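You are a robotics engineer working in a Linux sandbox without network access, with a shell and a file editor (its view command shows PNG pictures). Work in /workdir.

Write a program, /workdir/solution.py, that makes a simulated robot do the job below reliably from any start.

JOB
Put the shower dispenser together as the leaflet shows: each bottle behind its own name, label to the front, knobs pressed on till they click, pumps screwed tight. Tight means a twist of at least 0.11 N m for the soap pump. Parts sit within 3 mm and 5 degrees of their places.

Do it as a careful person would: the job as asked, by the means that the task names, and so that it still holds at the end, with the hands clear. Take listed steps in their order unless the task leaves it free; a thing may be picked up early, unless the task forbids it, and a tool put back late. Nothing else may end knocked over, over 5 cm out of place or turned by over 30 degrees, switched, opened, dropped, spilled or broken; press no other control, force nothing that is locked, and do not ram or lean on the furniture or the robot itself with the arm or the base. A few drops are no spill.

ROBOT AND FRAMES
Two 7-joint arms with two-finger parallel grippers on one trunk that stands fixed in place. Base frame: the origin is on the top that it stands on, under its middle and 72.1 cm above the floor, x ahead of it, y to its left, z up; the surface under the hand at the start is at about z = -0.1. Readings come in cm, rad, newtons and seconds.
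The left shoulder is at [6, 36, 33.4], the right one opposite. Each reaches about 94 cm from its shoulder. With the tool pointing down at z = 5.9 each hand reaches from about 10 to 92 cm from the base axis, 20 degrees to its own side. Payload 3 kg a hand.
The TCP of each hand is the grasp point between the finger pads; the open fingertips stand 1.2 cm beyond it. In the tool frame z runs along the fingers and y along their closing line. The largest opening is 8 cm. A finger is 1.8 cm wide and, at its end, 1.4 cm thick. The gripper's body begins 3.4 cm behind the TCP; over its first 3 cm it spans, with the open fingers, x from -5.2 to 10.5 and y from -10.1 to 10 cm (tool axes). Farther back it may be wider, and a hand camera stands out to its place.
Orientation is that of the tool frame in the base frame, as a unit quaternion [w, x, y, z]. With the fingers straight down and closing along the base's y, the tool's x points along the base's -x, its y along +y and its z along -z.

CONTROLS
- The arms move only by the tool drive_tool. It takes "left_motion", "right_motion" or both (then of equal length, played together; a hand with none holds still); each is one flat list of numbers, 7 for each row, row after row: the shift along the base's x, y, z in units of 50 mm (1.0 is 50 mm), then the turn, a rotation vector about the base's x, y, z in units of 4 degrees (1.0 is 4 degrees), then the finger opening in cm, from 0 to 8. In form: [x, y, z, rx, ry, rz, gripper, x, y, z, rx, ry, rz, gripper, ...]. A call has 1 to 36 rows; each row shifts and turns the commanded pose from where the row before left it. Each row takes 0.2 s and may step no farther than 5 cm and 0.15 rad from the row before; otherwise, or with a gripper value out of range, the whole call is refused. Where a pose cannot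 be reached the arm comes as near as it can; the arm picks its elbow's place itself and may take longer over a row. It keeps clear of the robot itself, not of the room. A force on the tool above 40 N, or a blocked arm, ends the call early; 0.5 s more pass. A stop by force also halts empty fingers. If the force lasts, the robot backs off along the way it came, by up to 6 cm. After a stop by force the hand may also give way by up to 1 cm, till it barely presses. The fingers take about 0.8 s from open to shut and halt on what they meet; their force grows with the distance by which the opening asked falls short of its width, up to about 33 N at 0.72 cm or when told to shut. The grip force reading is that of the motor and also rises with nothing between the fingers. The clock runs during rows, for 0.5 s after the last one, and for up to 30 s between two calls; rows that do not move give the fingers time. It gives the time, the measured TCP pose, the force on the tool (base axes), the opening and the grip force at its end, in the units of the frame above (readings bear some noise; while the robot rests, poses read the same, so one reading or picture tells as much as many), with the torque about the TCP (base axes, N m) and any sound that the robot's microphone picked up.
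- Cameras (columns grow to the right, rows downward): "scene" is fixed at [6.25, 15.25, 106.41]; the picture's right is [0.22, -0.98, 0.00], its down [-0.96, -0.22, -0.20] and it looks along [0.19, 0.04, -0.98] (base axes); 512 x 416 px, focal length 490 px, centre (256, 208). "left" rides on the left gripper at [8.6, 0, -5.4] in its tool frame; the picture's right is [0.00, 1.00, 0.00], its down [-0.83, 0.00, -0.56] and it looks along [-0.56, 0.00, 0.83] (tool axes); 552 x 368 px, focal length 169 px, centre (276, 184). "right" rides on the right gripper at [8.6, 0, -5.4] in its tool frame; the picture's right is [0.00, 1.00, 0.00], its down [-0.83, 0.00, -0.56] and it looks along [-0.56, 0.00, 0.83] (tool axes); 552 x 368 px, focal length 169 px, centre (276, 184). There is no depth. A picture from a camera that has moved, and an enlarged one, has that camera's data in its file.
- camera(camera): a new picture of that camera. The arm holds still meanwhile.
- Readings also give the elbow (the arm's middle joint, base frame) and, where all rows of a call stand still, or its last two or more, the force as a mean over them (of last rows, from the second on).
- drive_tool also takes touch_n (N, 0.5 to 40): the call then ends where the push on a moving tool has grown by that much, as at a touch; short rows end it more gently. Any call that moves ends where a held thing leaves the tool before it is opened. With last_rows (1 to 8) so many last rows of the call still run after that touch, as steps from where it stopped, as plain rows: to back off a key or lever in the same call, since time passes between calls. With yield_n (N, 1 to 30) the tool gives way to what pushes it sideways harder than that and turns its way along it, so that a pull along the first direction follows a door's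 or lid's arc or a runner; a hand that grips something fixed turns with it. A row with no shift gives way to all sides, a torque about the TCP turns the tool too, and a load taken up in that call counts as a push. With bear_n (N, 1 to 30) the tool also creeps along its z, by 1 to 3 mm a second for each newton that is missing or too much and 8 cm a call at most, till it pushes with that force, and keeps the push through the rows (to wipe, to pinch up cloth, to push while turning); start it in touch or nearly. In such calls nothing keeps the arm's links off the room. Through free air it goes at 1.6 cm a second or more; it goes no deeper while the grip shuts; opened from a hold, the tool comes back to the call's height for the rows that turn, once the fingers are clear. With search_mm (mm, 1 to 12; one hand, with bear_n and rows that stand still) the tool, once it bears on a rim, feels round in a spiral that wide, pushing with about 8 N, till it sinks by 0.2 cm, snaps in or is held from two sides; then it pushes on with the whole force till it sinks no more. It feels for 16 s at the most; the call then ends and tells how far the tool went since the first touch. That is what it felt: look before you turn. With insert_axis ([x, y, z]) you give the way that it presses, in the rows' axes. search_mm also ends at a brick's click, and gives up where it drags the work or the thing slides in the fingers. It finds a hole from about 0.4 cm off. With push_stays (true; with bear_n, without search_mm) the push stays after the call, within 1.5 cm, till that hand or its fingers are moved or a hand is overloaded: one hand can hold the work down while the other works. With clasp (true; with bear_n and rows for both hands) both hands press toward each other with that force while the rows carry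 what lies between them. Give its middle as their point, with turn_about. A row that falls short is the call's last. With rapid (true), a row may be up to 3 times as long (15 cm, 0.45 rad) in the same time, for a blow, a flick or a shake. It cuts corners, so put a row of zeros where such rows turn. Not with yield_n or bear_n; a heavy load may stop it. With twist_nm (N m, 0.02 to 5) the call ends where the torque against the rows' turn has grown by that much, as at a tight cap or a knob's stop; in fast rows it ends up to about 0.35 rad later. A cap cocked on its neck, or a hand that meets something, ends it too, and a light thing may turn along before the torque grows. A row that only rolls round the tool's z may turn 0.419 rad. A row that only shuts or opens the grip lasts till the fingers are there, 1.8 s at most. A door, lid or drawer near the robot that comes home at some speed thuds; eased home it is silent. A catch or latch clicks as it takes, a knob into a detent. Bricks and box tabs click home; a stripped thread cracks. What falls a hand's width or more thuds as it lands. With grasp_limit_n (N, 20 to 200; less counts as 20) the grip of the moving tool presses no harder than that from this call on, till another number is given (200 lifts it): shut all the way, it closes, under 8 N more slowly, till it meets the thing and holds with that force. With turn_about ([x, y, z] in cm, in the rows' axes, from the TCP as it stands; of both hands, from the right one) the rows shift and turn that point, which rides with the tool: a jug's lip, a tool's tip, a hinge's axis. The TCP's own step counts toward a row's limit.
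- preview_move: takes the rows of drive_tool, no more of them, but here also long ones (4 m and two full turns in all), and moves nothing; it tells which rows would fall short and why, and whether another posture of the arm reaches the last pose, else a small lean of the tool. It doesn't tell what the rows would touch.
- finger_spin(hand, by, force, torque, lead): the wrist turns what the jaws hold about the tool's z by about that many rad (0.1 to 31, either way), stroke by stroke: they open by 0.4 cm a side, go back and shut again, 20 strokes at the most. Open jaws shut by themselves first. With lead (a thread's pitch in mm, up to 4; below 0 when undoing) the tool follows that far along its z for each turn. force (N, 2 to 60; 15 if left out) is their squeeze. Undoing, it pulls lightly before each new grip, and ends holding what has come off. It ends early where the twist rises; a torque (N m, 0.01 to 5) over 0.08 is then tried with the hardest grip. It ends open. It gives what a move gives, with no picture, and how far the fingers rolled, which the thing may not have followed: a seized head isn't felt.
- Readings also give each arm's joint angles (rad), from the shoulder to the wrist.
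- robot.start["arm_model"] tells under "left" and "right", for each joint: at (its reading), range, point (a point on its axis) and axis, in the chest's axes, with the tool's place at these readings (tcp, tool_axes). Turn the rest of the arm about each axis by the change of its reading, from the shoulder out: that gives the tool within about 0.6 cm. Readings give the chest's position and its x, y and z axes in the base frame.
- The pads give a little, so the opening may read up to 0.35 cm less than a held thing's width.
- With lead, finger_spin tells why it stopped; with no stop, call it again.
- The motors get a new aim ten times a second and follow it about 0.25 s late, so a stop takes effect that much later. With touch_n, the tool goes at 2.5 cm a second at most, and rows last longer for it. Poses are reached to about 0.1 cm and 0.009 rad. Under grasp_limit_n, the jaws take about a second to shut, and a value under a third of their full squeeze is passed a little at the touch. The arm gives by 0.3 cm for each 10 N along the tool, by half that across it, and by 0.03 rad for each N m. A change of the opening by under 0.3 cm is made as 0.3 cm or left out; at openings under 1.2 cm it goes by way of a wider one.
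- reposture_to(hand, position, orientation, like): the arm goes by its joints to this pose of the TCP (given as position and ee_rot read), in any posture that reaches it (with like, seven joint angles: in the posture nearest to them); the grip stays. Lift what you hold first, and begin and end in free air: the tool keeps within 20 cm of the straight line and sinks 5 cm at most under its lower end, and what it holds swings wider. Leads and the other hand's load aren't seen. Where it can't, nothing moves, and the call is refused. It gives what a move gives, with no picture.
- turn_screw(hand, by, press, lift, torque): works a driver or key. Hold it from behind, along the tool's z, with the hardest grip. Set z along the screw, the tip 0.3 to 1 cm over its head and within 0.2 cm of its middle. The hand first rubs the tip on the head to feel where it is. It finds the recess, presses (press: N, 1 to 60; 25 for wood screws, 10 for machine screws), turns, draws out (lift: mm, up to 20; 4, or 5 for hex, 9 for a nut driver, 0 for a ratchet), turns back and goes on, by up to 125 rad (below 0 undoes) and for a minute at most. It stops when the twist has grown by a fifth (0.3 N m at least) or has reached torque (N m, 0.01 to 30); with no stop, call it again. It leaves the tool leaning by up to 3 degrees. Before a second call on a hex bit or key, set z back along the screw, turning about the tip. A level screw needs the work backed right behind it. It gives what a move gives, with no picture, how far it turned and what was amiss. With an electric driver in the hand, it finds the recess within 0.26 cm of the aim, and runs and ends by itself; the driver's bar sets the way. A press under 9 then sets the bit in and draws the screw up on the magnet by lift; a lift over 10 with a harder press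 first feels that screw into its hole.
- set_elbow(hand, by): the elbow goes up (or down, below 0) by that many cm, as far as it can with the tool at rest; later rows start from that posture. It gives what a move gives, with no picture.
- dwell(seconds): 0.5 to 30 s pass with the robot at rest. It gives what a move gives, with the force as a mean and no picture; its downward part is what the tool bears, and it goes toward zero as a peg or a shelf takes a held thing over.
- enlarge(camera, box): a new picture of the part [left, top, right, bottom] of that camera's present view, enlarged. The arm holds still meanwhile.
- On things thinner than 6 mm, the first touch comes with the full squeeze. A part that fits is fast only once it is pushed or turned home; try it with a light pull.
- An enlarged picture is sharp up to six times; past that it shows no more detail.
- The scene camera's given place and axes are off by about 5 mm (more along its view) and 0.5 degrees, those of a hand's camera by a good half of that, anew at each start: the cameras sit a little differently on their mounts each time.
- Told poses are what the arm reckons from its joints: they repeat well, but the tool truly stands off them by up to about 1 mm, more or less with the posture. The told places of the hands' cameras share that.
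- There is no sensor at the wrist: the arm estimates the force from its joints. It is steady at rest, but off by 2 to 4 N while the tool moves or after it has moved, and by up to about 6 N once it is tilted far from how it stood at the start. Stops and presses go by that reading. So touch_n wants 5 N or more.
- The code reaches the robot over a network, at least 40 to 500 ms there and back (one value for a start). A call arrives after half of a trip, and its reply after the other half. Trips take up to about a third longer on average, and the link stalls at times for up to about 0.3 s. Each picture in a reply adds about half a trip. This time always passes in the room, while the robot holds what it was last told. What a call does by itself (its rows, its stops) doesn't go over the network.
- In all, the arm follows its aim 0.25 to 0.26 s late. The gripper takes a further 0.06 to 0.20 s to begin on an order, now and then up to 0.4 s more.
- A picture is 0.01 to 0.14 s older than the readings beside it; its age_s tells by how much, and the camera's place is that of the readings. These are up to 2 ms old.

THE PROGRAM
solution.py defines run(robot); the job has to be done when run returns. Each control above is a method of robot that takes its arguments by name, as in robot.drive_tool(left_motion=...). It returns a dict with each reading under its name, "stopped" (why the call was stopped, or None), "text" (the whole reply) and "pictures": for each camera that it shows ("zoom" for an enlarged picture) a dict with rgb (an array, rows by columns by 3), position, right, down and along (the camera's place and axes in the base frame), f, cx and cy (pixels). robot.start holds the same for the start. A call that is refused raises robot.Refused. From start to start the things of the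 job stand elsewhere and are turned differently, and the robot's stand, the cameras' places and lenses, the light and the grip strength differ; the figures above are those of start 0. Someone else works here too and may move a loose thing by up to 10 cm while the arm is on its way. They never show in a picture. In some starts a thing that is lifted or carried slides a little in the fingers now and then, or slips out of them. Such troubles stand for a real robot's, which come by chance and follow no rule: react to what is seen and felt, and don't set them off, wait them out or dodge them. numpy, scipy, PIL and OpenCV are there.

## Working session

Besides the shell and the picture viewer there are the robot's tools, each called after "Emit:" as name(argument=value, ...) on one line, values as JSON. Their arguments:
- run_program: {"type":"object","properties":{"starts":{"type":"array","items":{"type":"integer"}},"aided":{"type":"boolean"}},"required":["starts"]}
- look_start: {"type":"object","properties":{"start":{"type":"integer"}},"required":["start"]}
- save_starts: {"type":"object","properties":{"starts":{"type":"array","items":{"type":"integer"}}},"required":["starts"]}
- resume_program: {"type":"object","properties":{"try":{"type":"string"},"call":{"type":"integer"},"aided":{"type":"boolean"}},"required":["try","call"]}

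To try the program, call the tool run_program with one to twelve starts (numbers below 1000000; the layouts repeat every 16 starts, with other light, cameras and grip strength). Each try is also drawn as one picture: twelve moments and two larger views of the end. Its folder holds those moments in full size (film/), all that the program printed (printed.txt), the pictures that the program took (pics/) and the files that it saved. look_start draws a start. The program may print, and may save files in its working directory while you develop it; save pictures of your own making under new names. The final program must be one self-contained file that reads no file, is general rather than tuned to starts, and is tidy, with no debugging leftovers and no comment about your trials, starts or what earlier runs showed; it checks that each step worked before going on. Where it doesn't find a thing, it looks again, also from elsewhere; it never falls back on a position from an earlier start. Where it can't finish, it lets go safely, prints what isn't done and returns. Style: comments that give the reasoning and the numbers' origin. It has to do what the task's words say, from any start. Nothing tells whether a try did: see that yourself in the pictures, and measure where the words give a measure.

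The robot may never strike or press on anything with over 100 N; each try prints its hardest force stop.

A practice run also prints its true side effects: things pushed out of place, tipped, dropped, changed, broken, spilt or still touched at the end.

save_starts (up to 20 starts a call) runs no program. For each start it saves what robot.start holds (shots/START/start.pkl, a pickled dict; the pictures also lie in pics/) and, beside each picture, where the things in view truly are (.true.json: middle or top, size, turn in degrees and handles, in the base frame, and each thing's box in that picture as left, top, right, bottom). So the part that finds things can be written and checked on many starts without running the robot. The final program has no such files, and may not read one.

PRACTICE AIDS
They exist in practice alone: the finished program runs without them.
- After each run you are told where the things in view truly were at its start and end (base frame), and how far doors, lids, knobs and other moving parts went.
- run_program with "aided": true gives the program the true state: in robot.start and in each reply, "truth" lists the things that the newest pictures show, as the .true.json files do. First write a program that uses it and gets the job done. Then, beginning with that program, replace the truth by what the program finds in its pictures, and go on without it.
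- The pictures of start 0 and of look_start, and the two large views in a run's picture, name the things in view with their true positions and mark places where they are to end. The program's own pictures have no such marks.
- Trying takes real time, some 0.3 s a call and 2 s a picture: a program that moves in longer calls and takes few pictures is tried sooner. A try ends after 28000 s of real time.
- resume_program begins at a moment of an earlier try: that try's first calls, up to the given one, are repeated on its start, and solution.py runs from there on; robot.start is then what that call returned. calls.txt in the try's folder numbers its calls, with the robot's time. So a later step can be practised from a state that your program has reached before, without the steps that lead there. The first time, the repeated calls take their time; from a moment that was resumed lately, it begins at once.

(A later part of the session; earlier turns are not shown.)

Emit:
run_program(starts=[18,23,24,28,29,31,41,36,37,38,39,42], aided=true)

```text
start 18: the program ran to its end; ended at 697 s after 448 calls; force stops 0; side effects: sd bottle1 is still touched; picture: runs/035_start18/film.png
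truly, at the start (base frame, cm): dispenser caddy middle [40.7, -19.9, 5.2], turned -82.0 degrees; drip dish middle [29.3, -40.5, -0.1], turned -75.0 degrees; shampoo bottle middle [23.4, 5.8, 5.1], turned -66.0 degrees; conditioner bottle middle [26.1, 17.1, 5.1], turned -66.0 degrees; body wash bottle middle [15.9, -12.8, 5.1], turned -105.0 degrees; locking bar middle [39.6, 8.2, 0.5], turned -84.0 degrees; lock knob middle [38.3, -38.4, 0.2], turned -95.0 degrees; lock knob middle [39.3, -51.8, 0.2], turned -117.0 degrees; soap pump middle [44.9, -41.6, 6.4], turned -84.0 degrees; soap pump middle [45.7, -48.5, 6.4], turned -84.0 degrees; soap pump middle [46.4, -55.5, 6.4], turned -84.0 degrees; leaflet middle [59.2, -25.0, 12.4], turned -84.0 degrees
truly, at the end (base frame, cm): dispenser caddy middle [40.7, -19.9, 5.2], turned -81.0 degrees; drip dish middle [38.0, -20.6, 1.0], turned 99.0 degrees; shampoo bottle middle [41.9, -12.8, 5.9], turned -81.0 degrees; conditioner bottle middle [42.9, -18.9, 17.0], turned 98.0 degrees; body wash bottle middle [44.0, -26.3, 5.9], turned -81.0 degrees; locking bar middle [43.0, -19.3, 20.5], turned 100.0 degrees; lock knob middle [38.3, -38.4, 0.2], turned -95.0 degrees; lock knob middle [39.3, -51.8, 0.2], turned -117.0 degrees; soap pump middle [44.9, -41.6, 6.4], turned -84.0 degrees; soap pump middle [45.7, -48.5, 6.4], turned -84.0 degrees; soap pump middle [46.4, -55.5, 6.4], turned -84.0 degrees; leaflet middle [59.2, -25.0, 12.4], turned -84.0 degrees
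locking bar: the locking bar did not go down into its place
locking bar: the locking bar has slid in the fingers, so its way is planned anew
locking bar: the caddy is not where it was
locking bar: the caddy is not where it was
locking bar: the caddy is not where it was
locking bar: the caddy is not where it was
locking bar: the caddy is not where it was
locking bar: the caddy is not where it was
locking bar: the caddy is not where it was
locking bar: the caddy is not where it was
locking bar: the locking bar did not go down into its place
locking bar: the caddy is not where it was
Stopped: matmul: Input operand 0 does not have enough dimensions (has 0, gufunc core with signature (n?,k),(k,m?)->(n?,m?) require
Not done: locking bar, first knob, second knob, first pump, second pump, third pump

start 23: the program ran to its end; ended at 701 s after 364 calls; force stops 0; side effects: none; picture: runs/035_start23/film.png
truly, at the start (base frame, cm): dispenser caddy middle [33.5, -24.8, 5.3], turned -98.0 degrees; drip dish middle [17.9, -46.3, 0.1], turned -94.0 degrees; shampoo bottle middle [18.1, 6.4, 5.3], turned -72.0 degrees; conditioner bottle middle [14.1, 15.3, 5.3], turned -76.0 degrees; body wash bottle middle [13.9, -10.7, 5.3], turned -60.0 degrees; locking bar middle [36.3, 6.3, 0.6], turned -92.0 degrees; lock knob middle [28.1, -43.2, 0.3], turned -92.0 degrees; lock knob middle [24.5, -52.4, 0.3], turned -115.0 degrees; soap pump middle [34.6, -43.7, 6.6], turned -92.0 degrees; soap pump middle [34.4, -50.7, 6.6], turned -92.0 degrees; soap pump middle [34.2, -57.7, 6.6], turned -92.0 degrees; leaflet middle [58.3, -19.9, 12.6], turned -97.0 degrees
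truly, at the end (base frame, cm): dispenser caddy middle [33.6, -24.8, 5.3], turned -98.0 degrees; drip dish middle [55.5, 23.9, 0.1], turned 142.0 degrees; shampoo bottle middle [18.1, 6.4, 5.3], turned -72.0 degrees; conditioner bottle middle [14.1, 15.3, 5.3], turned -76.0 degrees; body wash bottle middle [13.9, -10.7, 5.3], turned -60.0 degrees; locking bar middle [36.3, 6.3, 0.6], turned -92.0 degrees; lock knob middle [28.1, -43.2, 0.3], turned -92.0 degrees; lock knob middle [24.5, -52.4, 0.3], turned -115.0 degrees; soap pump middle [34.6, -43.7, 6.6], turned -92.0 degrees; soap pump middle [34.4, -50.7, 6.6], turned -92.0 degrees; leaflet middle [58.3, -19.9, 12.6], turned -97.0 degrees
drip dish: the drip dish did not go down into its place
drip dish: the right hand fell short of its goal
drip dish: the right hand fell short of its goal
drip dish: the right hand fell short of its goal
drip dish: the drip dish has slid in the fingers, so its way is planned anew
drip dish: the drip dish has slid in the fingers, so its way is planned anew
drip dish: the drip dish has slid in the fingers, so its way is planned anew
drip dish: the drip dish did not go down into its place
drip dish: the drip dish did not go down into its place
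drip dish: the drip dish did not go down into its place
drip dish: the drip dish did not go down into its place
Not done: drip dish, shampoo bottle, conditioner bottle, body wash bottle, locking bar, first knob, second knob, first pump, secon

start 24: the program ran to its end; ended at 1122 s after 601 calls; force stops 0; side effects: none; picture: runs/035_start24/film.png
truly, at the start (base frame, cm): dispenser caddy middle [40.2, -17.0, 6.0], turned -62.0 degrees; drip dish middle [25.0, -39.6, 0.7], turned -99.0 degrees; shampoo bottle middle [14.1, 10.0, 5.9], turned -45.0 degrees; conditioner bottle middle [28.1, 12.0, 5.9], turned -112.0 degrees; body wash bottle middle [20.8, -5.3, 5.9], turned -48.0 degrees; locking bar middle [37.4, 12.0, 1.3], turned -86.0 degrees; lock knob middle [33.9, -34.9, 1.0], turned -89.0 degrees; lock knob middle [32.4, -46.9, 1.0], turned -60.0 degrees; soap pump middle [40.9, -37.9, 7.2], turned -86.0 degrees; soap pump middle [41.4, -44.9, 7.2], turned -86.0 degrees; soap pump middle [41.8, -51.9, 7.2], turned -86.0 degrees; leaflet middle [61.7, -17.3, 13.3], turned -86.0 degrees
truly, at the end (base frame, cm): dispenser caddy middle [40.2, -17.0, 6.0], turned -62.0 degrees; drip dish middle [37.7, -18.3, 1.5], turned 118.0 degrees; shampoo bottle middle [39.0, -9.9, 6.7], turned -64.0 degrees; conditioner bottle middle [42.2, -15.9, 6.7], turned -64.0 degrees; body wash bottle middle [45.4, -21.9, 6.7], turned -64.0 degrees; locking bar middle [42.1, -15.9, 10.2], turned -62.0 degrees; lock knob middle [47.3, -25.5, 11.7], turned -120.0 degrees; lock knob middle [37.2, -6.4, 11.7], turned 13.0 degrees; soap pump middle [38.1, -10.3, 8.7], turned -64.0 degrees; soap pump middle [41.3, -16.4, 8.7], turned -64.0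 degrees; soap pump middle [44.5, -22.4, 8.7], turned -64.0 degrees; leaflet middle [61.7, -17.3, 13.3], turned -86.0 degrees
second knob: no hand can get at the second knob
second knob: the second knob is not where it was
The dispenser is put together.

start 28: the program ran to its end; ended at 1157 s after 454 calls; force stops 0; side effects: none; picture: runs/035_start28/film.png
truly, at the start (base frame, cm): dispenser caddy middle [38.9, -13.1, 5.5], turned -110.0 degrees; drip dish middle [19.8, -33.3, 0.2], turned -58.0 degrees; shampoo bottle middle [18.7, 4.0, 5.4], turned -109.0 degrees; conditioner bottle middle [35.6, 21.9, 5.4], turned -112.0 degrees; body wash bottle middle [29.0, 9.6, 5.4], turned -81.0 degrees; locking bar middle [43.1, 14.1, 0.8], turned -87.0 degrees; lock knob middle [29.3, -32.0, 0.5], turned -92.0 degrees; lock knob middle [23.5, -45.7, 0.5], turned -107.0 degrees; soap pump middle [42.8, -36.4, 6.7], turned -90.0 degrees; soap pump middle [42.8, -43.4, 6.7], turned -90.0 degrees; soap pump middle [42.9, -50.4, 6.7], turned -90.0 degrees; leaflet middle [66.3, -13.4, 12.7], turned -87.0 degrees
truly, at the end (base frame, cm): dispenser caddy middle [38.9, -13.1, 5.5], turned -110.0 degrees; drip dish middle [20.1, -26.7, 0.2], turned -58.0 degrees; shampoo bottle middle [18.7, 4.0, 5.4], turned -109.0 degrees; conditioner bottle middle [35.6, 21.9, 5.4], turned -112.0 degrees; body wash bottle middle [29.0, 9.6, 5.4], turned -81.0 degrees; locking bar middle [43.1, 14.1, 0.8], turned -87.0 degrees; lock knob middle [29.3, -32.0, 0.5], turned -92.0 degrees; lock knob middle [23.5, -45.7, 0.5], turned -107.0 degrees; soap pump middle [42.8, -36.4, 6.7], turned -90.0 degrees; soap pump middle [42.8, -43.4, 6.7], turned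 -90.0 degrees; soap pump middle [42.9, -50.4, 6.7], turned -90.0 degrees
drip dish: the drip dish is not where it was
drip dish: the drip dish is out of reach
drip dish: the drip dish is not where it was
drip dish: the drip dish is not where it was
drip dish: the drip dish is out of reach
drip dish: no hand can get at the drip dish
drip dish: the drip dish is out of reach
drip dish: the drip dish is out of reach
drip dish: the drip dish is out of reach
drip dish: no hand can get at the drip dish
drip dish: the drip dish is out of reach
drip dish: the fingers met something on their way round the drip dish
Not done: drip dish, shampoo bottle, conditioner bottle, body wash bottle, locking bar, first knob, second knob, first pump, secon

start 29: the program ran to its end; ended at 1134 s after 597 calls; force stops 0; side effects: none; picture: runs/035_start29/film.png
truly, at the start (base frame, cm): dispenser caddy middle [32.2, -19.0, 5.8], turned -80.0 degrees; drip dish middle [21.5, -50.3, 0.5], turned -104.0 degrees; shampoo bottle middle [27.9, 7.9, 5.7], turned -99.0 degrees; conditioner bottle middle [15.4, 7.2, 5.7], turned -127.0 degrees; body wash bottle middle [17.2, -11.4, 5.7], turned -60.0 degrees; locking bar middle [37.3, 8.7, 1.1], turned -92.0 degrees; lock knob middle [32.3, -35.0, 0.8], turned -100.0 degrees; lock knob middle [28.6, -39.1, 0.8], turned -105.0 degrees; soap pump middle [40.5, -41.4, 7.0], turned -87.0 degrees; soap pump middle [40.9, -48.4, 7.0], turned -87.0 degrees; soap pump middle [41.3, -55.4, 7.0], turned -87.0 degrees; leaflet middle [62.1, -29.9, 13.0], turned -81.0 degrees
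truly, at the end (base frame, cm): dispenser caddy middle [32.2, -19.0, 5.8], turned -80.0 degrees; drip dish middle [29.4, -19.5, 1.3], turned 100.0 degrees; shampoo bottle middle [33.2, -11.9, 6.5], turned -81.0 degrees; conditioner bottle middle [34.4, -18.6, 6.5], turned -81.0 degrees; body wash bottle middle [35.6, -25.3, 6.5], turned -81.0 degrees; locking bar middle [34.4, -18.6, 10.0], turned -80.0 degrees; lock knob middle [36.3, -29.2, 11.4], turned -149.0 degrees; lock knob middle [32.5, -8.0, 11.4], turned -152.0 degrees; soap pump middle [32.2, -12.1, 8.5], turned -80.0 degrees; soap pump middle [33.4, -18.8, 8.5], turned -81.0 degrees; soap pump middle [34.6, -25.5, 8.5], turned -81.0 degrees; leaflet middle [62.1, -29.9, 13.0], turned -81.0 degrees
The dispenser is put together.

start 31: the program ran to its end; ended at 1131 s after 568 calls; force stops 0; side effects: none; picture: runs/035_start31/film.png
truly, at the start (base frame, cm): dispenser caddy middle [42.8, -18.6, 5.0], turned -58.0 degrees; drip dish middle [23.1, -40.3, -0.2], turned -88.0 degrees; shampoo bottle middle [13.4, -1.0, 5.0], turned -42.0 degrees; conditioner bottle middle [21.4, 11.2, 5.0], turned -82.0 degrees; body wash bottle middle [17.6, -14.1, 5.0], turned -54.0 degrees; locking bar middle [39.0, 8.3, 0.3], turned -84.0 degrees; lock knob middle [35.7, -43.6, 0.0], turned -74.0 degrees; lock knob middle [39.5, -53.0, 0.0], turned -96.0 degrees; soap pump middle [44.4, -41.4, 6.3], turned -84.0 degrees; soap pump middle [45.2, -48.4, 6.3], turned -84.0 degrees; soap pump middle [45.9, -55.4, 6.3], turned -84.0 degrees; leaflet middle [66.3, -21.1, 12.3], turned -83.0 degrees
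truly, at the end (base frame, cm): dispenser caddy middle [42.9, -18.6, 5.0], turned -58.0 degrees; drip dish middle [40.5, -20.1, 0.6], turned 122.0 degrees; shampoo bottle middle [41.2, -11.6, 5.8], turned -60.0 degrees; conditioner bottle middle [44.8, -17.4, 5.8], turned -60.0 degrees; body wash bottle middle [48.3, -23.2, 5.8], turned -60.0 degrees; locking bar middle [44.7, -17.5, 9.2], turned -58.0 degrees; lock knob middle [50.5, -26.6, 10.7], turned -91.0 degrees; lock knob middle [39.1, -8.2, 10.7], turned 114.0 degrees; soap pump middle [40.3, -12.1, 7.8], turned -60.0 degrees; soap pump middle [47.5, -23.7, 7.8], turned -60.0 degrees; soap pump middle [43.9, -17.9, 7.8], turned -59.0 degrees; leaflet middle [66.3, -21.1, 12.3], turned -83.0 degrees
The dispenser is put together.

start 41: the program ran to its end; ended at 1296 s after 610 calls; force stops 0; side effects: none; picture: runs/035_start41/film.png
truly, at the start (base frame, cm): dispenser caddy middle [26.9, -14.1, 5.9], turned -53.0 degrees; drip dish middle [33.3, -41.6, 0.7], turned -73.0 degrees; shampoo bottle middle [6.1, 9.6, 5.9], turned -8.0 degrees; conditioner bottle middle [-3.8, 19.7, 5.9], turned -77.0 degrees; body wash bottle middle [5.6, -10.1, 5.9], turned -34.0 degrees; locking bar middle [12.8, 15.5, 1.2], turned -42.0 degrees; lock knob middle [42.9, -26.8, 0.9], turned -42.0 degrees; lock knob middle [43.8, -34.7, 0.9], turned -44.0 degrees; soap pump middle [46.3, -21.3, 7.2], turned -47.0 degrees; soap pump middle [51.0, -26.5, 7.2], turned -47.0 degrees; soap pump middle [55.8, -31.6, 7.2], turned -47.0 degrees; leaflet middle [44.0, 5.2, 13.2], turned -50.0 degrees
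truly, at the end (base frame, cm): dispenser caddy middle [26.9, -14.1, 5.9], turned -53.0 degrees; drip dish middle [24.8, -15.9, 1.7], turned -53.0 degrees; shampoo bottle middle [24.6, -7.3, 6.7], turned -54.0 degrees; conditioner bottle middle [28.7, -12.7, 6.7], turned -54.0 degrees; body wash bottle middle [32.8, -18.1, 6.7], turned -54.0 degrees; locking bar middle [28.7, -12.7, 10.1], turned 127.0 degrees; lock knob middle [35.2, -21.3, 11.6], turned 23.0 degrees; lock knob middle [22.2, -4.1, 11.6], turned 53.0 degrees; soap pump middle [32.0, -18.7, 8.7], turned -54.0 degrees; soap pump middle [27.9, -13.3, 8.7], turned -54.0 degrees; soap pump middle [23.8, -7.9, 8.7], turned -54.0 degrees; leaflet middle [44.0, 5.2, 13.2], turned -50.0 degrees
first knob: the first knob has slid in the fingers, so its way is planned anew
first knob: the first knob has slid in the fingers, so its way is planned anew
The dispenser is put together.

start 36: the program ran to its end; ended at 1019 s after 540 calls; force stops 0; side effects: none; picture: runs/035_start36/film.png
truly, at the start (base frame, cm): dispenser caddy middle [39.7, -20.9, 5.4], turned -63.0 degrees; drip dish middle [21.3, -45.5, 0.1], turned -73.0 degrees; shampoo bottle middle [31.1, 10.2, 5.3], turned -77.0 degrees; conditioner bottle middle [19.7, 11.1, 5.3], turned -118.0 degrees; body wash bottle middle [22.7, -3.3, 5.3], turned -79.0 degrees; locking bar middle [44.3, 10.0, 0.7], turned -96.0 degrees; lock knob middle [23.1, -30.2, 0.4], turned -125.0 degrees; lock knob middle [29.9, -47.1, 0.4], turned -107.0 degrees; soap pump middle [39.5, -40.5, 6.6], turned -95.0 degrees; soap pump middle [38.8, -47.5, 6.6], turned -95.0 degrees; soap pump middle [38.2, -54.5, 6.6], turned -95.0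 degrees; leaflet middle [63.5, -32.3, 12.6], turned -95.0 degrees
truly, at the end (base frame, cm): dispenser caddy middle [39.7, -20.9, 5.4], turned -63.0 degrees; drip dish middle [37.3, -22.2, 1.2], turned 117.0 degrees; shampoo bottle middle [38.7, -13.8, 6.1], turned -65.0 degrees; conditioner bottle middle [41.7, -19.9, 6.1], turned -65.0 degrees; body wash bottle middle [44.8, -25.9, 6.1], turned -65.0 degrees; locking bar middle [41.7, -19.9, 9.6], turned 117.0 degrees; lock knob middle [36.9, -10.2, 11.0], turned -102.0 degrees; lock knob middle [46.6, -29.5, 11.0], turned -112.0 degrees; soap pump middle [37.8, -14.2, 8.1], turned -65.0 degrees; soap pump middle [43.9, -26.3, 8.1], turned -65.0 degrees; soap pump middle [40.8, -20.3, 8.1], turned -65.0 degrees; leaflet middle [63.5, -32.3, 12.6], turned -95.0 degrees
The dispenser is put together.

start 37: the program ran to its end; ended at 1052 s after 614 calls; force stops 0; side effects: none; picture: runs/035_start37/film.png
truly, at the start (base frame, cm): dispenser caddy middle [29.7, -21.5, 5.2], turned -74.0 degrees; drip dish middle [20.1, -53.7, -0.1], turned -96.0 degrees; shampoo bottle middle [14.5, -3.4, 5.1], turned -66.0 degrees; conditioner bottle middle [20.9, 10.4, 5.1], turned -86.0 degrees; body wash bottle middle [15.5, -12.6, 5.1], turned -84.0 degrees; locking bar middle [37.3, 5.4, 0.5], turned -93.0 degrees; lock knob middle [31.0, -39.0, 0.2], turned -97.0 degrees; soap pump middle [34.7, -44.5, 6.4], turned -93.0 degrees; soap pump middle [34.3, -51.5, 6.4], turned -93.0 degrees; soap pump middle [34.0, -58.5, 6.4], turned -93.0 degrees; leaflet middle [52.8, -14.6, 12.4], turned -92.0 degrees
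truly, at the end (base frame, cm): dispenser caddy middle [29.7, -21.5, 5.2], turned -74.0 degrees; drip dish middle [26.9, -22.2, 1.0], turned 106.0 degrees; shampoo bottle middle [30.0, -14.3, 5.9], turned -75.0 degrees; conditioner bottle middle [31.9, -20.9, 5.9], turned -75.0 degrees; body wash bottle middle [33.8, -27.4, 5.9], turned -75.0 degrees; locking bar middle [31.9, -20.9, 9.4], turned 106.0 degrees; lock knob middle [28.8, -10.5, 10.8], turned 4.0 degrees; lock knob middle [34.9, -31.2, 10.8], turned -73.0 degrees; soap pump middle [32.8, -27.6, 7.9], turned -76.0 degrees; soap pump middle [29.0, -14.6, 7.9], turned -76.0 degrees; soap pump middle [30.9, -21.1, 7.9], turned -74.0 degrees; leaflet middle [52.8, -14.6, 12.4], turned -92.0 degrees
The dispenser is put together.

start 38: the program ran to its end; ended at 1103 s after 563 calls; force stops 0; side effects: none; picture: runs/035_start38/film.png
truly, at the start (base frame, cm): dispenser caddy middle [36.9, -14.2, 6.0], turned -105.0 degrees; drip dish middle [24.1, -42.4, 0.7], turned -68.0 degrees; shampoo bottle middle [17.1, 12.4, 5.9], turned -72.0 degrees; conditioner bottle middle [31.4, 14.9, 5.9], turned -136.0 degrees; body wash bottle middle [19.5, 1.8, 5.9], turned -119.0 degrees; locking bar middle [39.6, 14.7, 1.3], turned -90.0 degrees; lock knob middle [34.0, -33.8, 1.0], turned -70.0 degrees; lock knob middle [33.2, -40.7, 1.0], turned -122.0 degrees; soap pump middle [39.9, -35.3, 7.2], turned -90.0 degrees; soap pump middle [39.9, -42.3, 7.2], turned -90.0 degrees; soap pump middle [40.0, -49.3, 7.2], turned -90.0 degrees; leaflet middle [60.9, -15.6, 13.2], turned -81.0 degrees
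truly, at the end (base frame, cm): dispenser caddy middle [36.8, -14.2, 6.0], turned -105.0 degrees; drip dish middle [34.0, -13.5, 1.5], turned 75.0 degrees; shampoo bottle middle [40.7, -8.3, 6.7], turned -107.0 degrees; conditioner bottle middle [39.0, -14.8, 6.7], turned -107.0 degrees; body wash bottle middle [37.2, -21.4, 6.7], turned -107.0 degrees; locking bar middle [38.9, -14.8, 10.2], turned -105.0 degrees; lock knob middle [36.2, -25.3, 11.6], turned -143.0 degrees; lock knob middle [41.8, -4.4, 11.6], turned -167.0 degrees; soap pump middle [36.2, -21.1, 8.7], turned -107.0 degrees; soap pump middle [38.0, -14.6, 8.7], turned -106.0 degrees; soap pump middle [39.8, -8.0, 8.7], turned -105.0 degrees; leaflet middle [60.9, -15.6, 13.2], turned -81.0 degrees
second pump: the second pump has slid in the fingers, so its way is planned anew
The dispenser is put together.

start 39: the program ran to its end; ended at 1192 s after 725 calls; force stops 0; side effects: none; picture: runs/035_start39/film.png
truly, at the start (base frame, cm): dispenser caddy middle [33.5, -24.8, 5.5], turned -98.0 degrees; drip dish middle [17.9, -46.3, 0.2], turned -94.0 degrees; shampoo bottle middle [18.1, 6.4, 5.4], turned -72.0 degrees; conditioner bottle middle [14.1, 15.3, 5.4], turned -76.0 degrees; body wash bottle middle [13.9, -10.7, 5.4], turned -60.0 degrees; locking bar middle [36.3, 6.3, 0.8], turned -92.0 degrees; lock knob middle [28.1, -43.2, 0.5], turned -92.0 degrees; lock knob middle [24.5, -52.4, 0.5], turned -115.0 degrees; soap pump middle [34.6, -43.7, 6.7], turned -92.0 degrees; soap pump middle [34.4, -50.7, 6.7], turned -92.0 degrees; soap pump middle [34.2, -57.7, 6.7], turned -92.0 degrees; leaflet middle [58.3, -19.9, 12.8], turned -97.0 degrees
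truly, at the end (base frame, cm): dispenser caddy middle [33.5, -24.8, 5.5], turned -98.0 degrees; drip dish middle [30.8, -24.4, 1.0], turned 82.0 degrees; shampoo bottle middle [36.7, -18.4, 6.2], turned -100.0 degrees; conditioner bottle middle [35.7, -25.1, 6.2], turned -100.0 degrees; body wash bottle middle [34.8, -31.8, 6.2], turned -100.0 degrees; locking bar middle [35.7, -25.1, 9.7], turned -98.0 degrees; lock knob middle [34.2, -35.8, 11.2], turned 111.0 degrees; lock knob middle [37.3, -14.4, 11.2], turned -60.0 degrees; soap pump middle [35.7, -18.2, 8.2], turned -100.0 degrees; soap pump middle [34.8, -24.9, 8.2], turned -100.0 degrees; soap pump middle [33.8, -31.6, 8.2], turned -101.0 degrees; leaflet middle [58.3, -19.9, 12.8], turned -97.0 degrees
drip dish: the drip dish is not where it was
drip dish: the drip dish slipped out of the fingers
third pump: the third pump is not where it was
The dispenser is put together.

start 42: the program ran to its end; ended at 1513 s after 847 calls; force stops 0; side effects: none; picture: runs/035_start42/film.png
truly, at the start (base frame, cm): dispenser caddy middle [39.2, -21.3, 5.6], turned -67.0 degrees; drip dish middle [17.7, -44.0, 0.4], turned -101.0 degrees; shampoo bottle middle [19.3, 9.8, 5.6], turned -54.0 degrees; conditioner bottle middle [34.0, 10.6, 5.6], turned -116.0 degrees; body wash bottle middle [22.4, -10.3, 5.6], turned -109.0 degrees; locking bar middle [42.4, 10.1, 0.9], turned -95.0 degrees; lock knob middle [32.0, -37.0, 0.6], turned -69.0 degrees; lock knob middle [28.5, -45.1, 0.6], turned -115.0 degrees; soap pump middle [37.3, -40.4, 6.9], turned -96.0 degrees; soap pump middle [36.6, -47.3, 6.9], turned -96.0 degrees; soap pump middle [35.9, -54.3, 6.9], turned -96.0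 degrees; leaflet middle [61.9, -19.2, 12.9], turned -96.0 degrees
truly, at the end (base frame, cm): dispenser caddy middle [39.2, -21.3, 5.6], turned -66.0 degrees; drip dish middle [36.6, -22.6, 1.4], turned 113.0 degrees; shampoo bottle middle [38.5, -14.2, 6.4], turned -68.0 degrees; conditioner bottle middle [41.2, -20.4, 6.4], turned -68.0 degrees; body wash bottle middle [44.0, -26.6, 6.4], turned -68.0 degrees; locking bar middle [41.2, -20.4, 9.8], turned -66.0 degrees; lock knob middle [36.9, -10.5, 11.3], turned 144.0 degrees; lock knob middle [45.5, -30.3, 11.3], turned -34.0 degrees; soap pump middle [37.6, -14.6, 8.4], turned -67.0 degrees; soap pump middle [40.3, -20.8, 8.4], turned -68.0 degrees; soap pump middle [43.0, -27.0, 8.4], turned -68.0 degrees; leaflet middle [61.9, -19.2, 12.9], turned -96.0 degrees
drip dish: the drip dish is not where it was
shampoo bottle: the shampoo bottle slipped out of the fingers
shampoo bottle: the shampoo bottle slipped out of the fingers
shampoo bottle: the shampoo bottle slipped out of the fingers
shampoo bottle: stopped (right hand): the arm was blocked (hand on something outside); the commanded pose is now the measured one
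shampoo bottle: stopped (right hand): the arm was blocked; the commanded pose is now the measured one
shampoo bottle: the shampoo bottle slipped out of the fingers
first knob: the knob did not find its pin
first knob: the first knob has slid in the fingers, so its way is planned anew
The dispenser is put together.
```

```bash
cd /workdir; sed -n '/checkpoint 1 /,/checkpoint t3[0-9][0-9]/p' runs/035_start18/log.txt | cut -c1-200 | head -120
```

```text
checkpoint 1 call 97
find shampoo bottle 0.67 [23.39 5.78 -0.74 yaw 114.1 tilt 0.0]
   label shampoo bottle [0. 0. 0. 0.] [   0.    0. 1791.    0.] [ 0.    0.    1.   -0.45]
take shampoo bottle right 0.07 [0.00 0.00 10.70 yaw -90.0 tilt 180.0] [ 1.18  0.19 -0.    2.56  0.    0.4   0.76]
   legs 2 drift [-0.04 -0.    0.04 -0.    0.    0.   -0.01]
find shampoo bottle 0.66 [23.41 5.77 -0.73 yaw -65.9 tilt 0.0]
   label shampoo bottle [0. 0. 0. 0.] [1841.    0.    0.    0.] [ 1.   -0.45  0.    0.  ]
   width 2.22
   grip [-0.12 -0.04  0.06] [-0.12  0.88 -0.92] 0.83
   legs 2 drift [-0.04 -0.    0.04  0.01  0.01 -0.01 -0.01] [ 0.63 -0.03 -0.06  2.65 -0.02  0.52  0.45]
   caddy [0.06 0.02 0.04 yaw 0.1 tilt 0.0] 0.68 [0.07 0.02 0.04 yaw 0.2 tilt 0.0] 0.68
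   grip [ 0.07 -0.   -0.04] [ 0.14 -0.2   0.35] 0.84
   lowered [-0.07 0.04 -0.10 yaw -0.4 tilt 0.2] [-0.8  0.7  0.1] True
   caddy [-0.01 -0.03 -0.02 yaw 0.1 tilt 0.0] 0.68 [-0.01 -0.03 -0.02 yaw 0.2 tilt 0.0] 0.68
   seat shampoo bottle [0.01 -0.08 -0.00 yaw -1.0 tilt 0.0] 0.8 [0.04 -0.19 -0.04 yaw -1.3 tilt 0.7] 0.81
   label shampoo bottle [0. 0. 0. 0.] [2220.    0.    0.    0.] [ 1.   -0.45  0.    0.  ]
checkpoint 2 call 137
find conditioner bottle 0.75 [26.07 17.04 -0.73 yaw 113.6 tilt 0.0]
   label conditioner bottle [0. 0. 0. 0.] [   0.    0. 1713.    0.] [ 0.    0.    1.   -0.18]
take conditioner bottle right 0.1 [0.00 0.00 10.70 yaw -90.0 tilt 180.0] [ 1.18  0.42  0.03  2.16 -0.02  0.56  0.81]
   legs 2 drift [-0.01  0.    0.01 -0.    0.    0.01 -0.  ]
find conditioner bottle 0.75 [26.06 17.02 -0.72 yaw -66.2 tilt 0.0]
   label conditioner bottle [0. 0. 0. 0.] [1849.    0.    0.    0.] [ 1.   -0.18  0.    0.  ]
   width 2.22
   grip [-0.03 -0.06 -0.01] [ 0.1  -0.33 -0.12] 0.84
   legs 2 drift [-0.02 -0.    0.02 -0.    0.    0.   -0.01] [ 0.42 -0.09 -0.    2.71  0.01  0.52  0.25]
   caddy [0.02 0.02 -0.01 yaw 0.0 tilt 0.0] 0.68 [0.03 0.02 -0.01 yaw 0.0 tilt 0.0] 0.68
   grip [ 0.01 -0.03 -0.02] [-0.12  0.09 -0.11] 0.84
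   lowered [-0.03 0.01 -0.01 yaw 0.0 tilt 0.1] [-0.1  0.3  1.2] True
   caddy [-0.05 0.01 0.00 yaw 0.0 tilt 0.0] 0.71 [-0.05 0.01 -0.00 yaw 0.0 tilt 0.0] 0.71
   seat conditioner bottle [-0.01 -0.01 0.01 yaw -0.3 tilt 0.0] 0.81 [-0.00 -0.05 0.06 yaw -0.1 tilt 0.1] 0.82
   label conditioner bottle [0. 0. 0. 0.] [1811.    0.    0.    0.] [ 1.   -0.18  0.    0.  ]
checkpoint 3 call 174
find body wash bottle 0.7 [15.80 -12.83 -0.77 yaw -104.7 tilt 0.0]
   label body wash bottle [0. 0. 0. 0.] [1720.    0.    0.    0.] [ 1.   -0.14 -0.35 -0.1 ]
take body wash bottle left 0.2 [0.00 0.00 10.70 yaw -120.0 tilt 180.0] [ 1.37  0.28 -0.    2.4  -0.    0.46  0.59]
   legs 2 drift [-0.08 -0.    0.08  0.   -0.03  0.    0.02]
find body wash bottle 0.74 [15.84 -12.78 -0.80 yaw -105.2 tilt 0.0]
   label body wash bottle [0. 0. 0. 0.] [1303.    0.    0.    0.] [ 1.   -0.14 -0.35 -0.1 ]
   width 2.38
   grip [-0.11 -0.06  0.05] [-0.16  0.3  -0.5 ] 0.82
   legs 2 drift [ 0. -0. -0.  0.  0. -0.  0.] [ 1.03  0.74 -0.    1.42 -0.    0.97  0.65]
   caddy [-0.03 -0.03 -0.11 yaw -0.0 tilt 0.0] 0.72 [-0.04 -0.03 -0.11 yaw -0.1 tilt 0.0] 0.72
   grip [ 0.02 -0.01 -0.  ] [ 0.03  0.38 -0.35] 0.84
   lowered [-0.06 -0.05 -0.04 yaw 0.0 tilt 0.5] [ 1.9 -0.9  3.1] True
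   caddy [-0.01 -0.02 -0.02 yaw -0.2 tilt 0.0] 0.72 [-0.01 -0.02 -0.02 yaw -0.2 tilt 0.0] 0.72
   seat body wash bottle [-0.03 -0.00 0.00 yaw 0.4 tilt 0.0] 0.83 [-0.05 -0.04 0.03 yaw 0.4 tilt 0.2] 0.83
   label body wash bottle [0.   0.   0.   0.88] [1298.    0.    0. 1094.] [ 1.   -0.14 -0.35 -0.76]
checkpoint 4 call 214
take locking bar left 0.23 [0.00 0.00 1.33 yaw -0.0 tilt 180.0] [ 0.7   0.43 -0.    2.56 -0.    0.16 -0.77]
   legs 2 drift [-0.   -0.    0.   -0.    0.01  0.   -0.01]
find locking bar 0.65 [39.52 8.16 0.14 yaw 96.2 tilt 0.0]
   width 3.93
   grip [0.   0.06 0.01] [-0.46 -0.13 -0.12] 0.82
   legs 2 drift [-0.03 -0.    0.03  0.   -0.02  0.    0.02] [ 0.98  0.59  0.    1.74  0.    0.82 -0.44]
   caddy [0.02 0.03 0.00 yaw -0.0 tilt 0.0] 0.75 [0.01 0.01 -0.00 yaw -0.2 tilt 0.0] 0.76
   grip [-0.01  0.    0.24] [-0.    0.04 -0.04] 0.82
   lowered [-0.08 -0.07 0.41 yaw -0.2 tilt 0.1] [ 0.4 -0.1  1.5] True
   BESIDE
   lowered [0.00 -0.04 0.66 yaw 0.1 tilt 0.2] [ 2.7 -0.6 -0.6] True
   BESIDE
   lowered [0.05 0.08 0.64 yaw 0.2 tilt 0.3] [-2.   0.5  0.2] True
   BESIDE
   lowered [0.04 0.00 0.60 yaw -0.1 tilt 0.1] [ 1.7 -1.4  2.8] True
   BESIDE
   lowered [-0.06 -0.02 0.68 yaw -0.2 tilt 0.9] [0.3 1.7 0.9] True
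   BESIDE
locking bar: the locking bar did not go down into its place
TROUBLE at call 261
checkpoint t261 call 261
   legs 2 drift [-0.04  0.01  0.05 -0.   -0.04  0.01  0.03] [ 0.61  0.63  0.43  1.74 -0.33  0.85 -3.38]
   caddy [0.26 -0.13 0.00 yaw 0.0 tilt 0.0] 0.59 [0.28 -0.14 0.00 yaw 0.6 tilt 0.0] 0.62
   grip [-0.01 -0.01  0.61] [-0.14 -2.7  -1.21] 0.78
locking bar: the locking bar has slid in the fingers, so its way is planned anew
TROUBLE at call 273
checkpoint t273 call 273
   legs 2 drift [-0.   -0.    0.    0.   -0.01 -0.    0.01] [ 0.55  0.62  0.49  1.77 -0.37  0.8  -3.38]
   caddy [0.18 -0.06 0.01 yaw 0.0 tilt 0.0] 0.38 [0.19 -0.06 0.01 yaw 0.1 tilt 0.0] 0.38
locking bar: the caddy is not where it was
TROUBLE at call 280
checkpoint t280 call 280
find caddy 0.69 [40.69 -19.93 -0.73 yaw -81.1 tilt 0.0]
   legs 2 drift [-0.03 -0.    0.04  0.   -0.03 -0.    0.02] [ 1.    0.59 -0.01  1.69 -0.01  0.9  -0.44]
   caddy [-0.30 -0.02 -0.01 yaw -0.0 tilt 0.0] 0.38 [-0.58 -0.51 -0.00 yaw -4.3 tilt 0.0] 0.41
locking bar: the caddy is not where it was
TROUBLE at call 297
checkpoint t297 call 297
find caddy 0.69 [40.70 -19.90 -0.71 yaw -81.2 tilt 0.0]
   legs 2 drift [-0.04 -0.    0.04  0.01 -0.03 -0.    0.01] [ 1.    0.59 -0.01  1.69 -0.01  0.9  -0.44]
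   caddy [-0.24 -0.03 -0.01 yaw -0.0 tilt 0.0] 0.39 [-0.52 -0.50 -0.00 yaw -4.0 tilt 0.0] 0.43
locking bar: the caddy is not where it was
TROUBLE at call 312
checkpoint t312 call 312
```

```bash
cd /workdir; sed -n '1,4p;/checkpoint 0 /,$p' runs/035_start23/log.txt | cut -c1-180 | head -90
```

```text
find leaflet 0.65 [58.10 -19.98 -0.02 yaw -96.6 tilt 0.0]
find caddy 0.77 [33.33 -25.01 -0.05 yaw -98.0 tilt 0.0]
cal 0.7360226300195227 {'left': array([-0.19,  0.33,  0.34,  0.19,  0.04, -0.12]), 'right': array([-0.06, -0.07, -0.72,  0.26,  0.32,  0.17]), 'scene': array([0., 0., 0., 0., 0., 0
names [[0.52, 0.0, 0.0], [0.0, 0.86, 0.0], [0.0, 0.0, 0.67]]
checkpoint 0 call 40
take drip dish right 6.78 [-3.50 -1.85 1.80 yaw -0.0 tilt 171.4] [-1.17  0.34  0.59  2.91  1.82 -0.06 -0.79]
   legs 4 drift [ 0.42 -0.09 -0.61 -0.22  1.05  0.11 -1.23]
find drip dish 0.61 [17.82 -46.25 -0.49 yaw 86.4 tilt 0.0]
   width 0.2
   grip [0.18 0.02 0.05] [-0.23 -0.06 -0.18] 0.73
   legs 2 drift [-0.05 -0.    0.05 -0.    0.01  0.01 -0.01] [ 0.37  0.02  0.16  2.99 -0.52  0.25 -0.4 ]
   caddy [-0.04 0.14 0.01 yaw 0.0 tilt 0.0] 0.81 [-0.01 0.14 0.01 yaw 0.4 tilt 0.0] 0.81
   grip [ 0.06  0.01 -0.  ] [ 0.24 -0.39 -0.14] 0.76
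   lowered [-0.01 -0.02 0.03 yaw -0.1 tilt 0.2] [0.  0.3 0.7] False
   lowered [0.08 0.06 0.33 yaw -0.1 tilt 0.5] [-0.2  0.5  0.3] True
   BESIDE
   lowered [0.03 -0.04 0.47 yaw -0.1 tilt 0.1] [-0.3 -0.4  1.3] True
   BESIDE
   lowered [-0.01 -0.04 0.39 yaw -0.1 tilt 0.4] [-3.5 -1.1  1.1] True
   BESIDE
   lowered [-0.08 -0.04 0.28 yaw -0.1 tilt 0.7] [-0.3 -1.6 -1. ] True
   BESIDE
   lowered [0.06 -0.01 0.26 yaw -0.2 tilt 0.2] [ 0.3 -0.3  0.7] True
   BESIDE
drip dish: the drip dish did not go down into its place
TROUBLE at call 102
checkpoint t102 call 102
   legs 2 drift [ 0.44  0.01 -0.43  0.    0.03 -0.01 -0.01] [ 0.67  0.03 -0.13  2.98 -0.47  0.26 -0.43]
drip dish: the right hand fell short of its goal
TROUBLE at call 112
checkpoint t112 call 112
   legs 2 drift [-0.01 -0.    0.01  0.    0.02  0.01 -0.01] [ 0.35  0.03  0.18  2.98 -0.5   0.26 -0.4 ]
drip dish: the right hand fell short of its goal
TROUBLE at call 118
checkpoint t118 call 118
   legs 2 drift [ 0.45  0.   -0.44 -0.    0.03  0.   -0.01] [ 0.67  0.03 -0.13  2.98 -0.47  0.26 -0.43]
drip dish: the right hand fell short of its goal
TROUBLE at call 128
checkpoint t128 call 128
   legs 2 drift [-0.03 -0.    0.03 -0.   -0.    0.01  0.  ] [ 0.35  0.03  0.18  2.98 -0.5   0.26 -0.4 ]
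   caddy [0.05 -0.05 0.02 yaw 0.0 tilt 0.0] 0.81 [0.06 -0.05 0.01 yaw 0.2 tilt 0.0] 0.81
   grip [1.87 0.01 0.67] [ 0.09 -7.81  0.2 ] 0.76
drip dish: the drip dish has slid in the fingers, so its way is planned anew
TROUBLE at call 140
checkpoint t140 call 140
   legs 2 drift [-0.03 -0.    0.04 -0.   -0.04  0.    0.02] [ 1.14  1.04 -0.11  1.22 -0.15  1.08 -0.79]
   station [47.05 20.28 -0.51 yaw -68.0 tilt 0.0]
   grip [-0.01 -0.01 -0.  ] [ 0.07 -0.16 -0.26] 0.75
   lowered [-0.09 0.05 0.03 yaw 0.0 tilt 0.2] [ 1.6 -0.4  2.7] True
take drip dish left 0.86 [0.00 -1.85 1.80 yaw 180.0 tilt 180.0] [ 0.4   0.42 -0.    2.59  0.    0.14 -0.79]
   legs 2 drift [-0.03 -0.    0.02 -0.   -0.03  0.01  0.02]
find drip dish 0.52 [47.10 20.14 -0.50 yaw -68.0 tilt 0.0]
   width 0.2
   grip [ 0.97 -0.02  0.09] [-0.15  0.1  -0.08] 0.62
drip dish: the drip dish has slid in the fingers, so its way is planned anew
TROUBLE at call 173
checkpoint t173 call 173
   legs 2 drift [-0.04  0.    0.04 -0.01 -0.04  0.    0.02] [ 1.21  0.69 -0.    1.8  -0.    0.65 -0.5 ]
   caddy [-0.01 0.05 -0.01 yaw -0.0 tilt 0.0] 0.7 [-0.03 0.05 -0.01 yaw -0.4 tilt 0.0] 0.71
   grip [ 1.54 -0.04 -0.09] [ 0.33 -0.49  0.12] 0.74
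drip dish: the drip dish has slid in the fingers, so its way is planned anew
TROUBLE at call 183
checkpoint t183 call 183
   legs 2 drift [ 0.01  0.   -0.01  0.   -0.   -0.    0.  ] [ 1.23  0.73 -0.01  1.73 -0.01  0.69 -0.48]
   caddy [-0.04 0.04 0.01 yaw -0.0 tilt 0.0] 0.73 [-0.05 0.05 0.00 yaw -0.4 tilt 0.0] 0.73
   grip [0.07 0.01 0.  ] [0.18 0.03 0.  ] 0.74
   lowered [-0.03 0.04 -0.01 yaw -0.1 tilt 0.2] [ 0.5  1.2 -0.4] False
   lowered [0.05 0.01 0.35 yaw 0.0 tilt 0.3] [0.5 1.6 0.7] True
   BESIDE
   lowered [0.05 0.06 0.28 yaw 0.0 tilt 0.5] [1.7 1.2 2.1] True
   BESIDE
   lowered [0.03 -0.13 0.33 yaw -0.1 tilt 0.3] [0.5 1.3 0.8] True
   BESIDE
   lowered [0.04 0.02 0.31 yaw -0.0 tilt 0.3] [-0.1  1.3  1.5] True
   BESIDE
   lowered [0.02 0.02 0.31 yaw -0.0 tilt 0.3] [ 1.   1.4 -0.3] True
   BESIDE
drip dish: the drip dish did not go down into its place
TROUBLE at call 222
checkpoint t222 call 222
   legs 3 drift [ 0.01  0.   -0.01 -0.    0.01  0.   -0.01] [ 1.23  0.73 -0.01  1.73 -0.01  0.69 -0.48]
   caddy [0.04 -0.01 0.00 yaw -0.0 tilt 0.0] 0.72 [0.02 -0.00 -0.01 yaw -0.4 tilt 0.0] 0.73
   grip [ 0.06  0.   -0.05] [ 0.06 -1.57 -0.01] 0.75
   lowered [-0.03 -0.00 -0.02 yaw -0.0 tilt 0.3] [1.2 0.8 0.9] False
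   lowered [0.08 -0.02 0.31 yaw -0.0 tilt 0.8] [1.3 0.4 0.6] True
   BESIDE
   lowered [0.01 -0.02 0.53 yaw -0.0 tilt 0.5] [0.4 0.2 0.1] True
   BESIDE
   lowered [0.14 -0.09 0.35 yaw -0.0 tilt 0.3] [-0.1  0.9  2.3] True
   BESIDE
```

```bash
cd /workdir; awk '$1>=232 && $1<=262 || $1=="TRUTH"' runs/035_start18/trace.txt | sed -n '/^232/,/^262/p' | cut -c1-250; sed -n 3p runs/035_start18/log.txt
```

```text
232 369.4 drive_tool {'left_motion': ([0.04, 0.05, -7.8, -0.06, -0.02, 0.22], 4, 0.0), 'touch_n': 12.0} -> [42.98, -19.52, 14.02] F [1.6, 0.0, 1.1] M [0.07, 0.09, 0.19] w 3.93 34.5 
   TRUTH locking bar [43.0, -19.5, 12.7] -81.0 0
233 371.6 drive_tool {'left_motion': ([-5.41, 2.18, 1.51, 0.0, 0.0, 0.0], 8, 0.0)} -> [37.54, -17.37, 15.54] F [1.6, -1.0, -2.0] M [0.11, 0.22, 0.1] w 3.93 34.9 
234 372.6 dwell {'seconds': 0.5} -> [-2.97, -87.17, 34.0] F [-0.1, 0.8, -0.1] M [0.15, -0.14, 0.12] w 8.0 0.0 
235 None enlarge {'camera': 'left', 'box': [128, 56, 502, 306]} -> None F None M None w None None 
236 375.2 drive_tool {'left_motion': ([5.44, -2.16, -1.55, 0.0, 0.0, 0.0], 8, 0.0)} -> [42.92, -19.52, 14.03] F [0.6, 0.5, -0.8] M [0.02, 0.09, 0.16] w 3.93 35.0 
237 376.2 dwell {'seconds': 0.5} -> [-2.97, -87.17, 34.0] F [-0.2, 1.0, -0.5] M [0.13, -0.16, 0.13] w 8.0 0.1 
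238 None enlarge {'camera': 'left', 'box': [0, 0, 515, 343]} -> None F None M None w None None 
239 377.6 drive_tool {'left_motion': ([0.06, -0.06, -0.14, -0.1, -0.02, -0.33], 3, 0.0)} -> [42.98, -19.58, 13.87] F [-0.3, -0.5, 0.4] M [0.17, 0.03, 0.09] w 3.93 34.2 
240 380.6 drive_tool {'left_motion': ([0.0, 0.0, -3.78, 0.0, 0.0, 0.0], 13, 0.0), 'touch_n': 7.0} -> [43.03, -19.64, 11.0] F [0.4, -0.1, 1.5] M [0.15, -0.05, 0.08] w 2.22 35.4 stopped in row 12 (left hand): the held thing left the tool; the commanded
241 381.4 drive_tool {'left_motion': ([0.0, 0.0, 0.4, 0.0, 0.0, 0.0], 1, 0.0)} -> [43.01, -19.63, 11.32] F [2.4, 0.3, -1.8] M [0.02, 0.08, 0.08] w 2.22 35.1 
242 382.5 drive_tool {'left_motion': ([-0.2, 0.04, 0.08, -0.01, -0.1, 0.16], 3, 0.0)} -> [42.85, -19.62, 11.47] F [3.8, -1.1, -2.3] M [0.07, -0.21, 0.09] w 2.22 35.0 
243 383.7 drive_tool {'left_motion': ([-0.04, 0.03, -0.07, 0.13, 0.24, 0.16], 3, 0.0)} -> [42.84, -19.61, 11.47] F [4.3, -1.5, -1.1] M [0.08, -0.2, 0.12] w 2.22 35.1 
244 384.9 drive_tool {'left_motion': ([-0.03, 0.02, -0.07, 0.13, 0.24, 0.16], 3, 0.0)} -> [42.85, -19.62, 11.42] F [4.4, -1.6, 0.0] M [0.08, -0.25, -0.01] w 2.22 35.3 
245 386.1 drive_tool {'left_motion': ([0.0, 0.0, -1.33, 0.0, 0.0, 0.0], 5, 0.0), 'touch_n': 7.0} -> [42.85, -19.59, 11.25] F [2.7, -0.6, -0.6] M [0.0, -0.11, 0.01] w 2.22 35.0 stopped in row 3 (left hand): the force on the tool changed by as much as 
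246 386.9 drive_tool {'left_motion': ([0.0, 0.0, 0.4, 0.0, 0.0, 0.0], 1, 0.0)} -> [42.81, -19.51, 11.54] F [4.4, -1.2, -3.9] M [-0.06, -0.11, -0.07] w 2.22 35.1 
247 388.0 drive_tool {'left_motion': ([0.28, -0.04, 0.11, 0.05, 0.15, -0.09], 3, 0.0)} -> [43.04, -19.59, 11.7] F [2.1, 0.3, -1.3] M [-0.03, 0.1, -0.03] w 2.22 35.0 
248 389.2 drive_tool {'left_motion': ([0.05, 0.04, -0.05, -0.38, -0.53, -0.09], 3, 0.0)} -> [43.05, -19.6, 11.66] F [-0.3, -0.9, -1.6] M [0.19, 0.35, -0.04] w 2.22 35.0 
249 390.4 drive_tool {'left_motion': ([0.04, 0.05, -0.01, -0.06, -0.51, 0.08], 3, 0.0)} -> [42.97, -19.53, 11.7] F [-1.0, -0.2, -1.8] M [0.13, 0.48, -0.06] w 2.22 35.1 
250 391.8 drive_tool {'left_motion': ([0.0, 0.0, -1.61, 0.0, 0.0, 0.0], 6, 0.0), 'touch_n': 7.0} -> [43.01, -19.51, 11.23] F [-2.0, 0.5, 0.2] M [0.01, 0.14, 0.03] w 2.22 35.2 stopped in row 4 (left hand): the force on the tool changed by as much as w
251 392.5 drive_tool {'left_motion': ([0.0, 0.0, 0.4, 0.0, 0.0, 0.0], 1, 0.0)} -> [42.99, -19.5, 11.48] F [-2.2, -1.4, -3.1] M [0.09, 0.19, 0.01] w 2.22 34.9 
252 393.7 drive_tool {'left_motion': ([-0.06, 0.07, 0.15, 0.05, 0.15, -0.09], 3, 0.0)} -> [42.99, -19.46, 11.68] F [-1.0, -2.6, -2.7] M [0.04, 0.18, 0.0] w 2.22 35.2 
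253 394.9 drive_tool {'left_motion': ([-0.06, 0.03, -0.05, 0.2, 0.32, -0.09], 3, 0.0)} -> [43.04, -19.47, 11.69] F [-0.5, -1.0, 1.4] M [-0.06, 0.02, 0.04] w 2.22 34.8 
254 396.0 drive_tool {'left_motion': ([-0.11, 0.04, -0.06, 0.23, 0.0, 0.08], 3, 0.0)} -> [42.97, -19.45, 11.63] F [1.5, -3.1, 0.6] M [-0.1, -0.13, -0.01] w 2.22 35.4 
255 397.5 drive_tool {'left_motion': ([0.0, 0.0, -1.54, 0.0, 0.0, 0.0], 6, 0.0), 'touch_n': 7.0} -> [42.92, -19.39, 11.19] F [1.7, -1.4, 2.8] M [0.18, 0.04, 0.06] w 2.22 35.5 stopped in row 5 (left hand): the force on the tool changed by as much as w
256 398.3 drive_tool {'left_motion': ([0.0, 0.0, 0.4, 0.0, 0.0, 0.0], 1, 0.0)} -> [42.89, -19.36, 11.52] F [1.4, -1.2, -1.8] M [-0.04, -0.03, 0.07] w 2.22 34.9 
257 399.4 drive_tool {'left_motion': ([0.08, -0.35, 0.07, 0.14, 0.08, 0.08], 3, 0.0)} -> [42.93, -19.59, 11.61] F [0.8, 2.4, -1.2] M [0.09, 0.06, 0.1] w 2.22 35.4 
258 400.6 drive_tool {'left_motion': ([0.04, -0.12, -0.02, -0.75, -0.07, -0.33], 3, 0.0)} -> [43.0, -19.67, 11.62] F [-0.3, 5.1, -0.9] M [0.34, 0.22, 0.08] w 2.22 34.9 
259 401.8 drive_tool {'left_motion': ([-0.03, -0.04, -0.03, -0.73, -0.23, 0.16], 3, 0.0)} -> [42.97, -19.74, 11.64] F [1.0, 5.6, -1.8] M [0.37, 0.15, 0.07] w 2.22 35.0 
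260 403.1 drive_tool {'left_motion': ([0.0, 0.0, -1.55, 0.0, 0.0, 0.0], 6, 0.0), 'touch_n': 7.0} -> [42.99, -19.74, 11.27] F [0.3, 1.7, 0.9] M [0.2, 0.13, 0.14] w 2.22 34.3 stopped in row 4 (left hand): the force on the tool changed by as much as was
261 403.9 drive_tool {'left_motion': ([0.0, 0.0, 0.4, 0.0, 0.0, 0.0], 1, 0.0)} -> [42.95, -19.77, 11.58] F [2.3, 1.7, -3.1] M [0.17, 0.26, 0.1] w 2.22 34.5 
262 405.5 drive_tool {'left_motion': ([0.0, 0.0, 2.44, 0.0, 0.0, 0.0], 2, 0.0), 'touch_n': 12.0} -> [42.94, -19.84, 14.07] F [1.5, -2.0, -2.9] M [0.33, 0.09, 0.06] w 2.22 34.8 
cal 0.7212449059755196 {'left': array([ 0.39, -0.33,  0.36,  0.24,  0.26,  0.  ]), 'right': array([-0.42,  0.1 , -0.08,  0.28, -0.08,  0.19]), 'scene': array([0., 0., 0., 0., 0., 0.])} [40.69 -19.88 -0.74 yaw -81.3 tilt 0.0]
```

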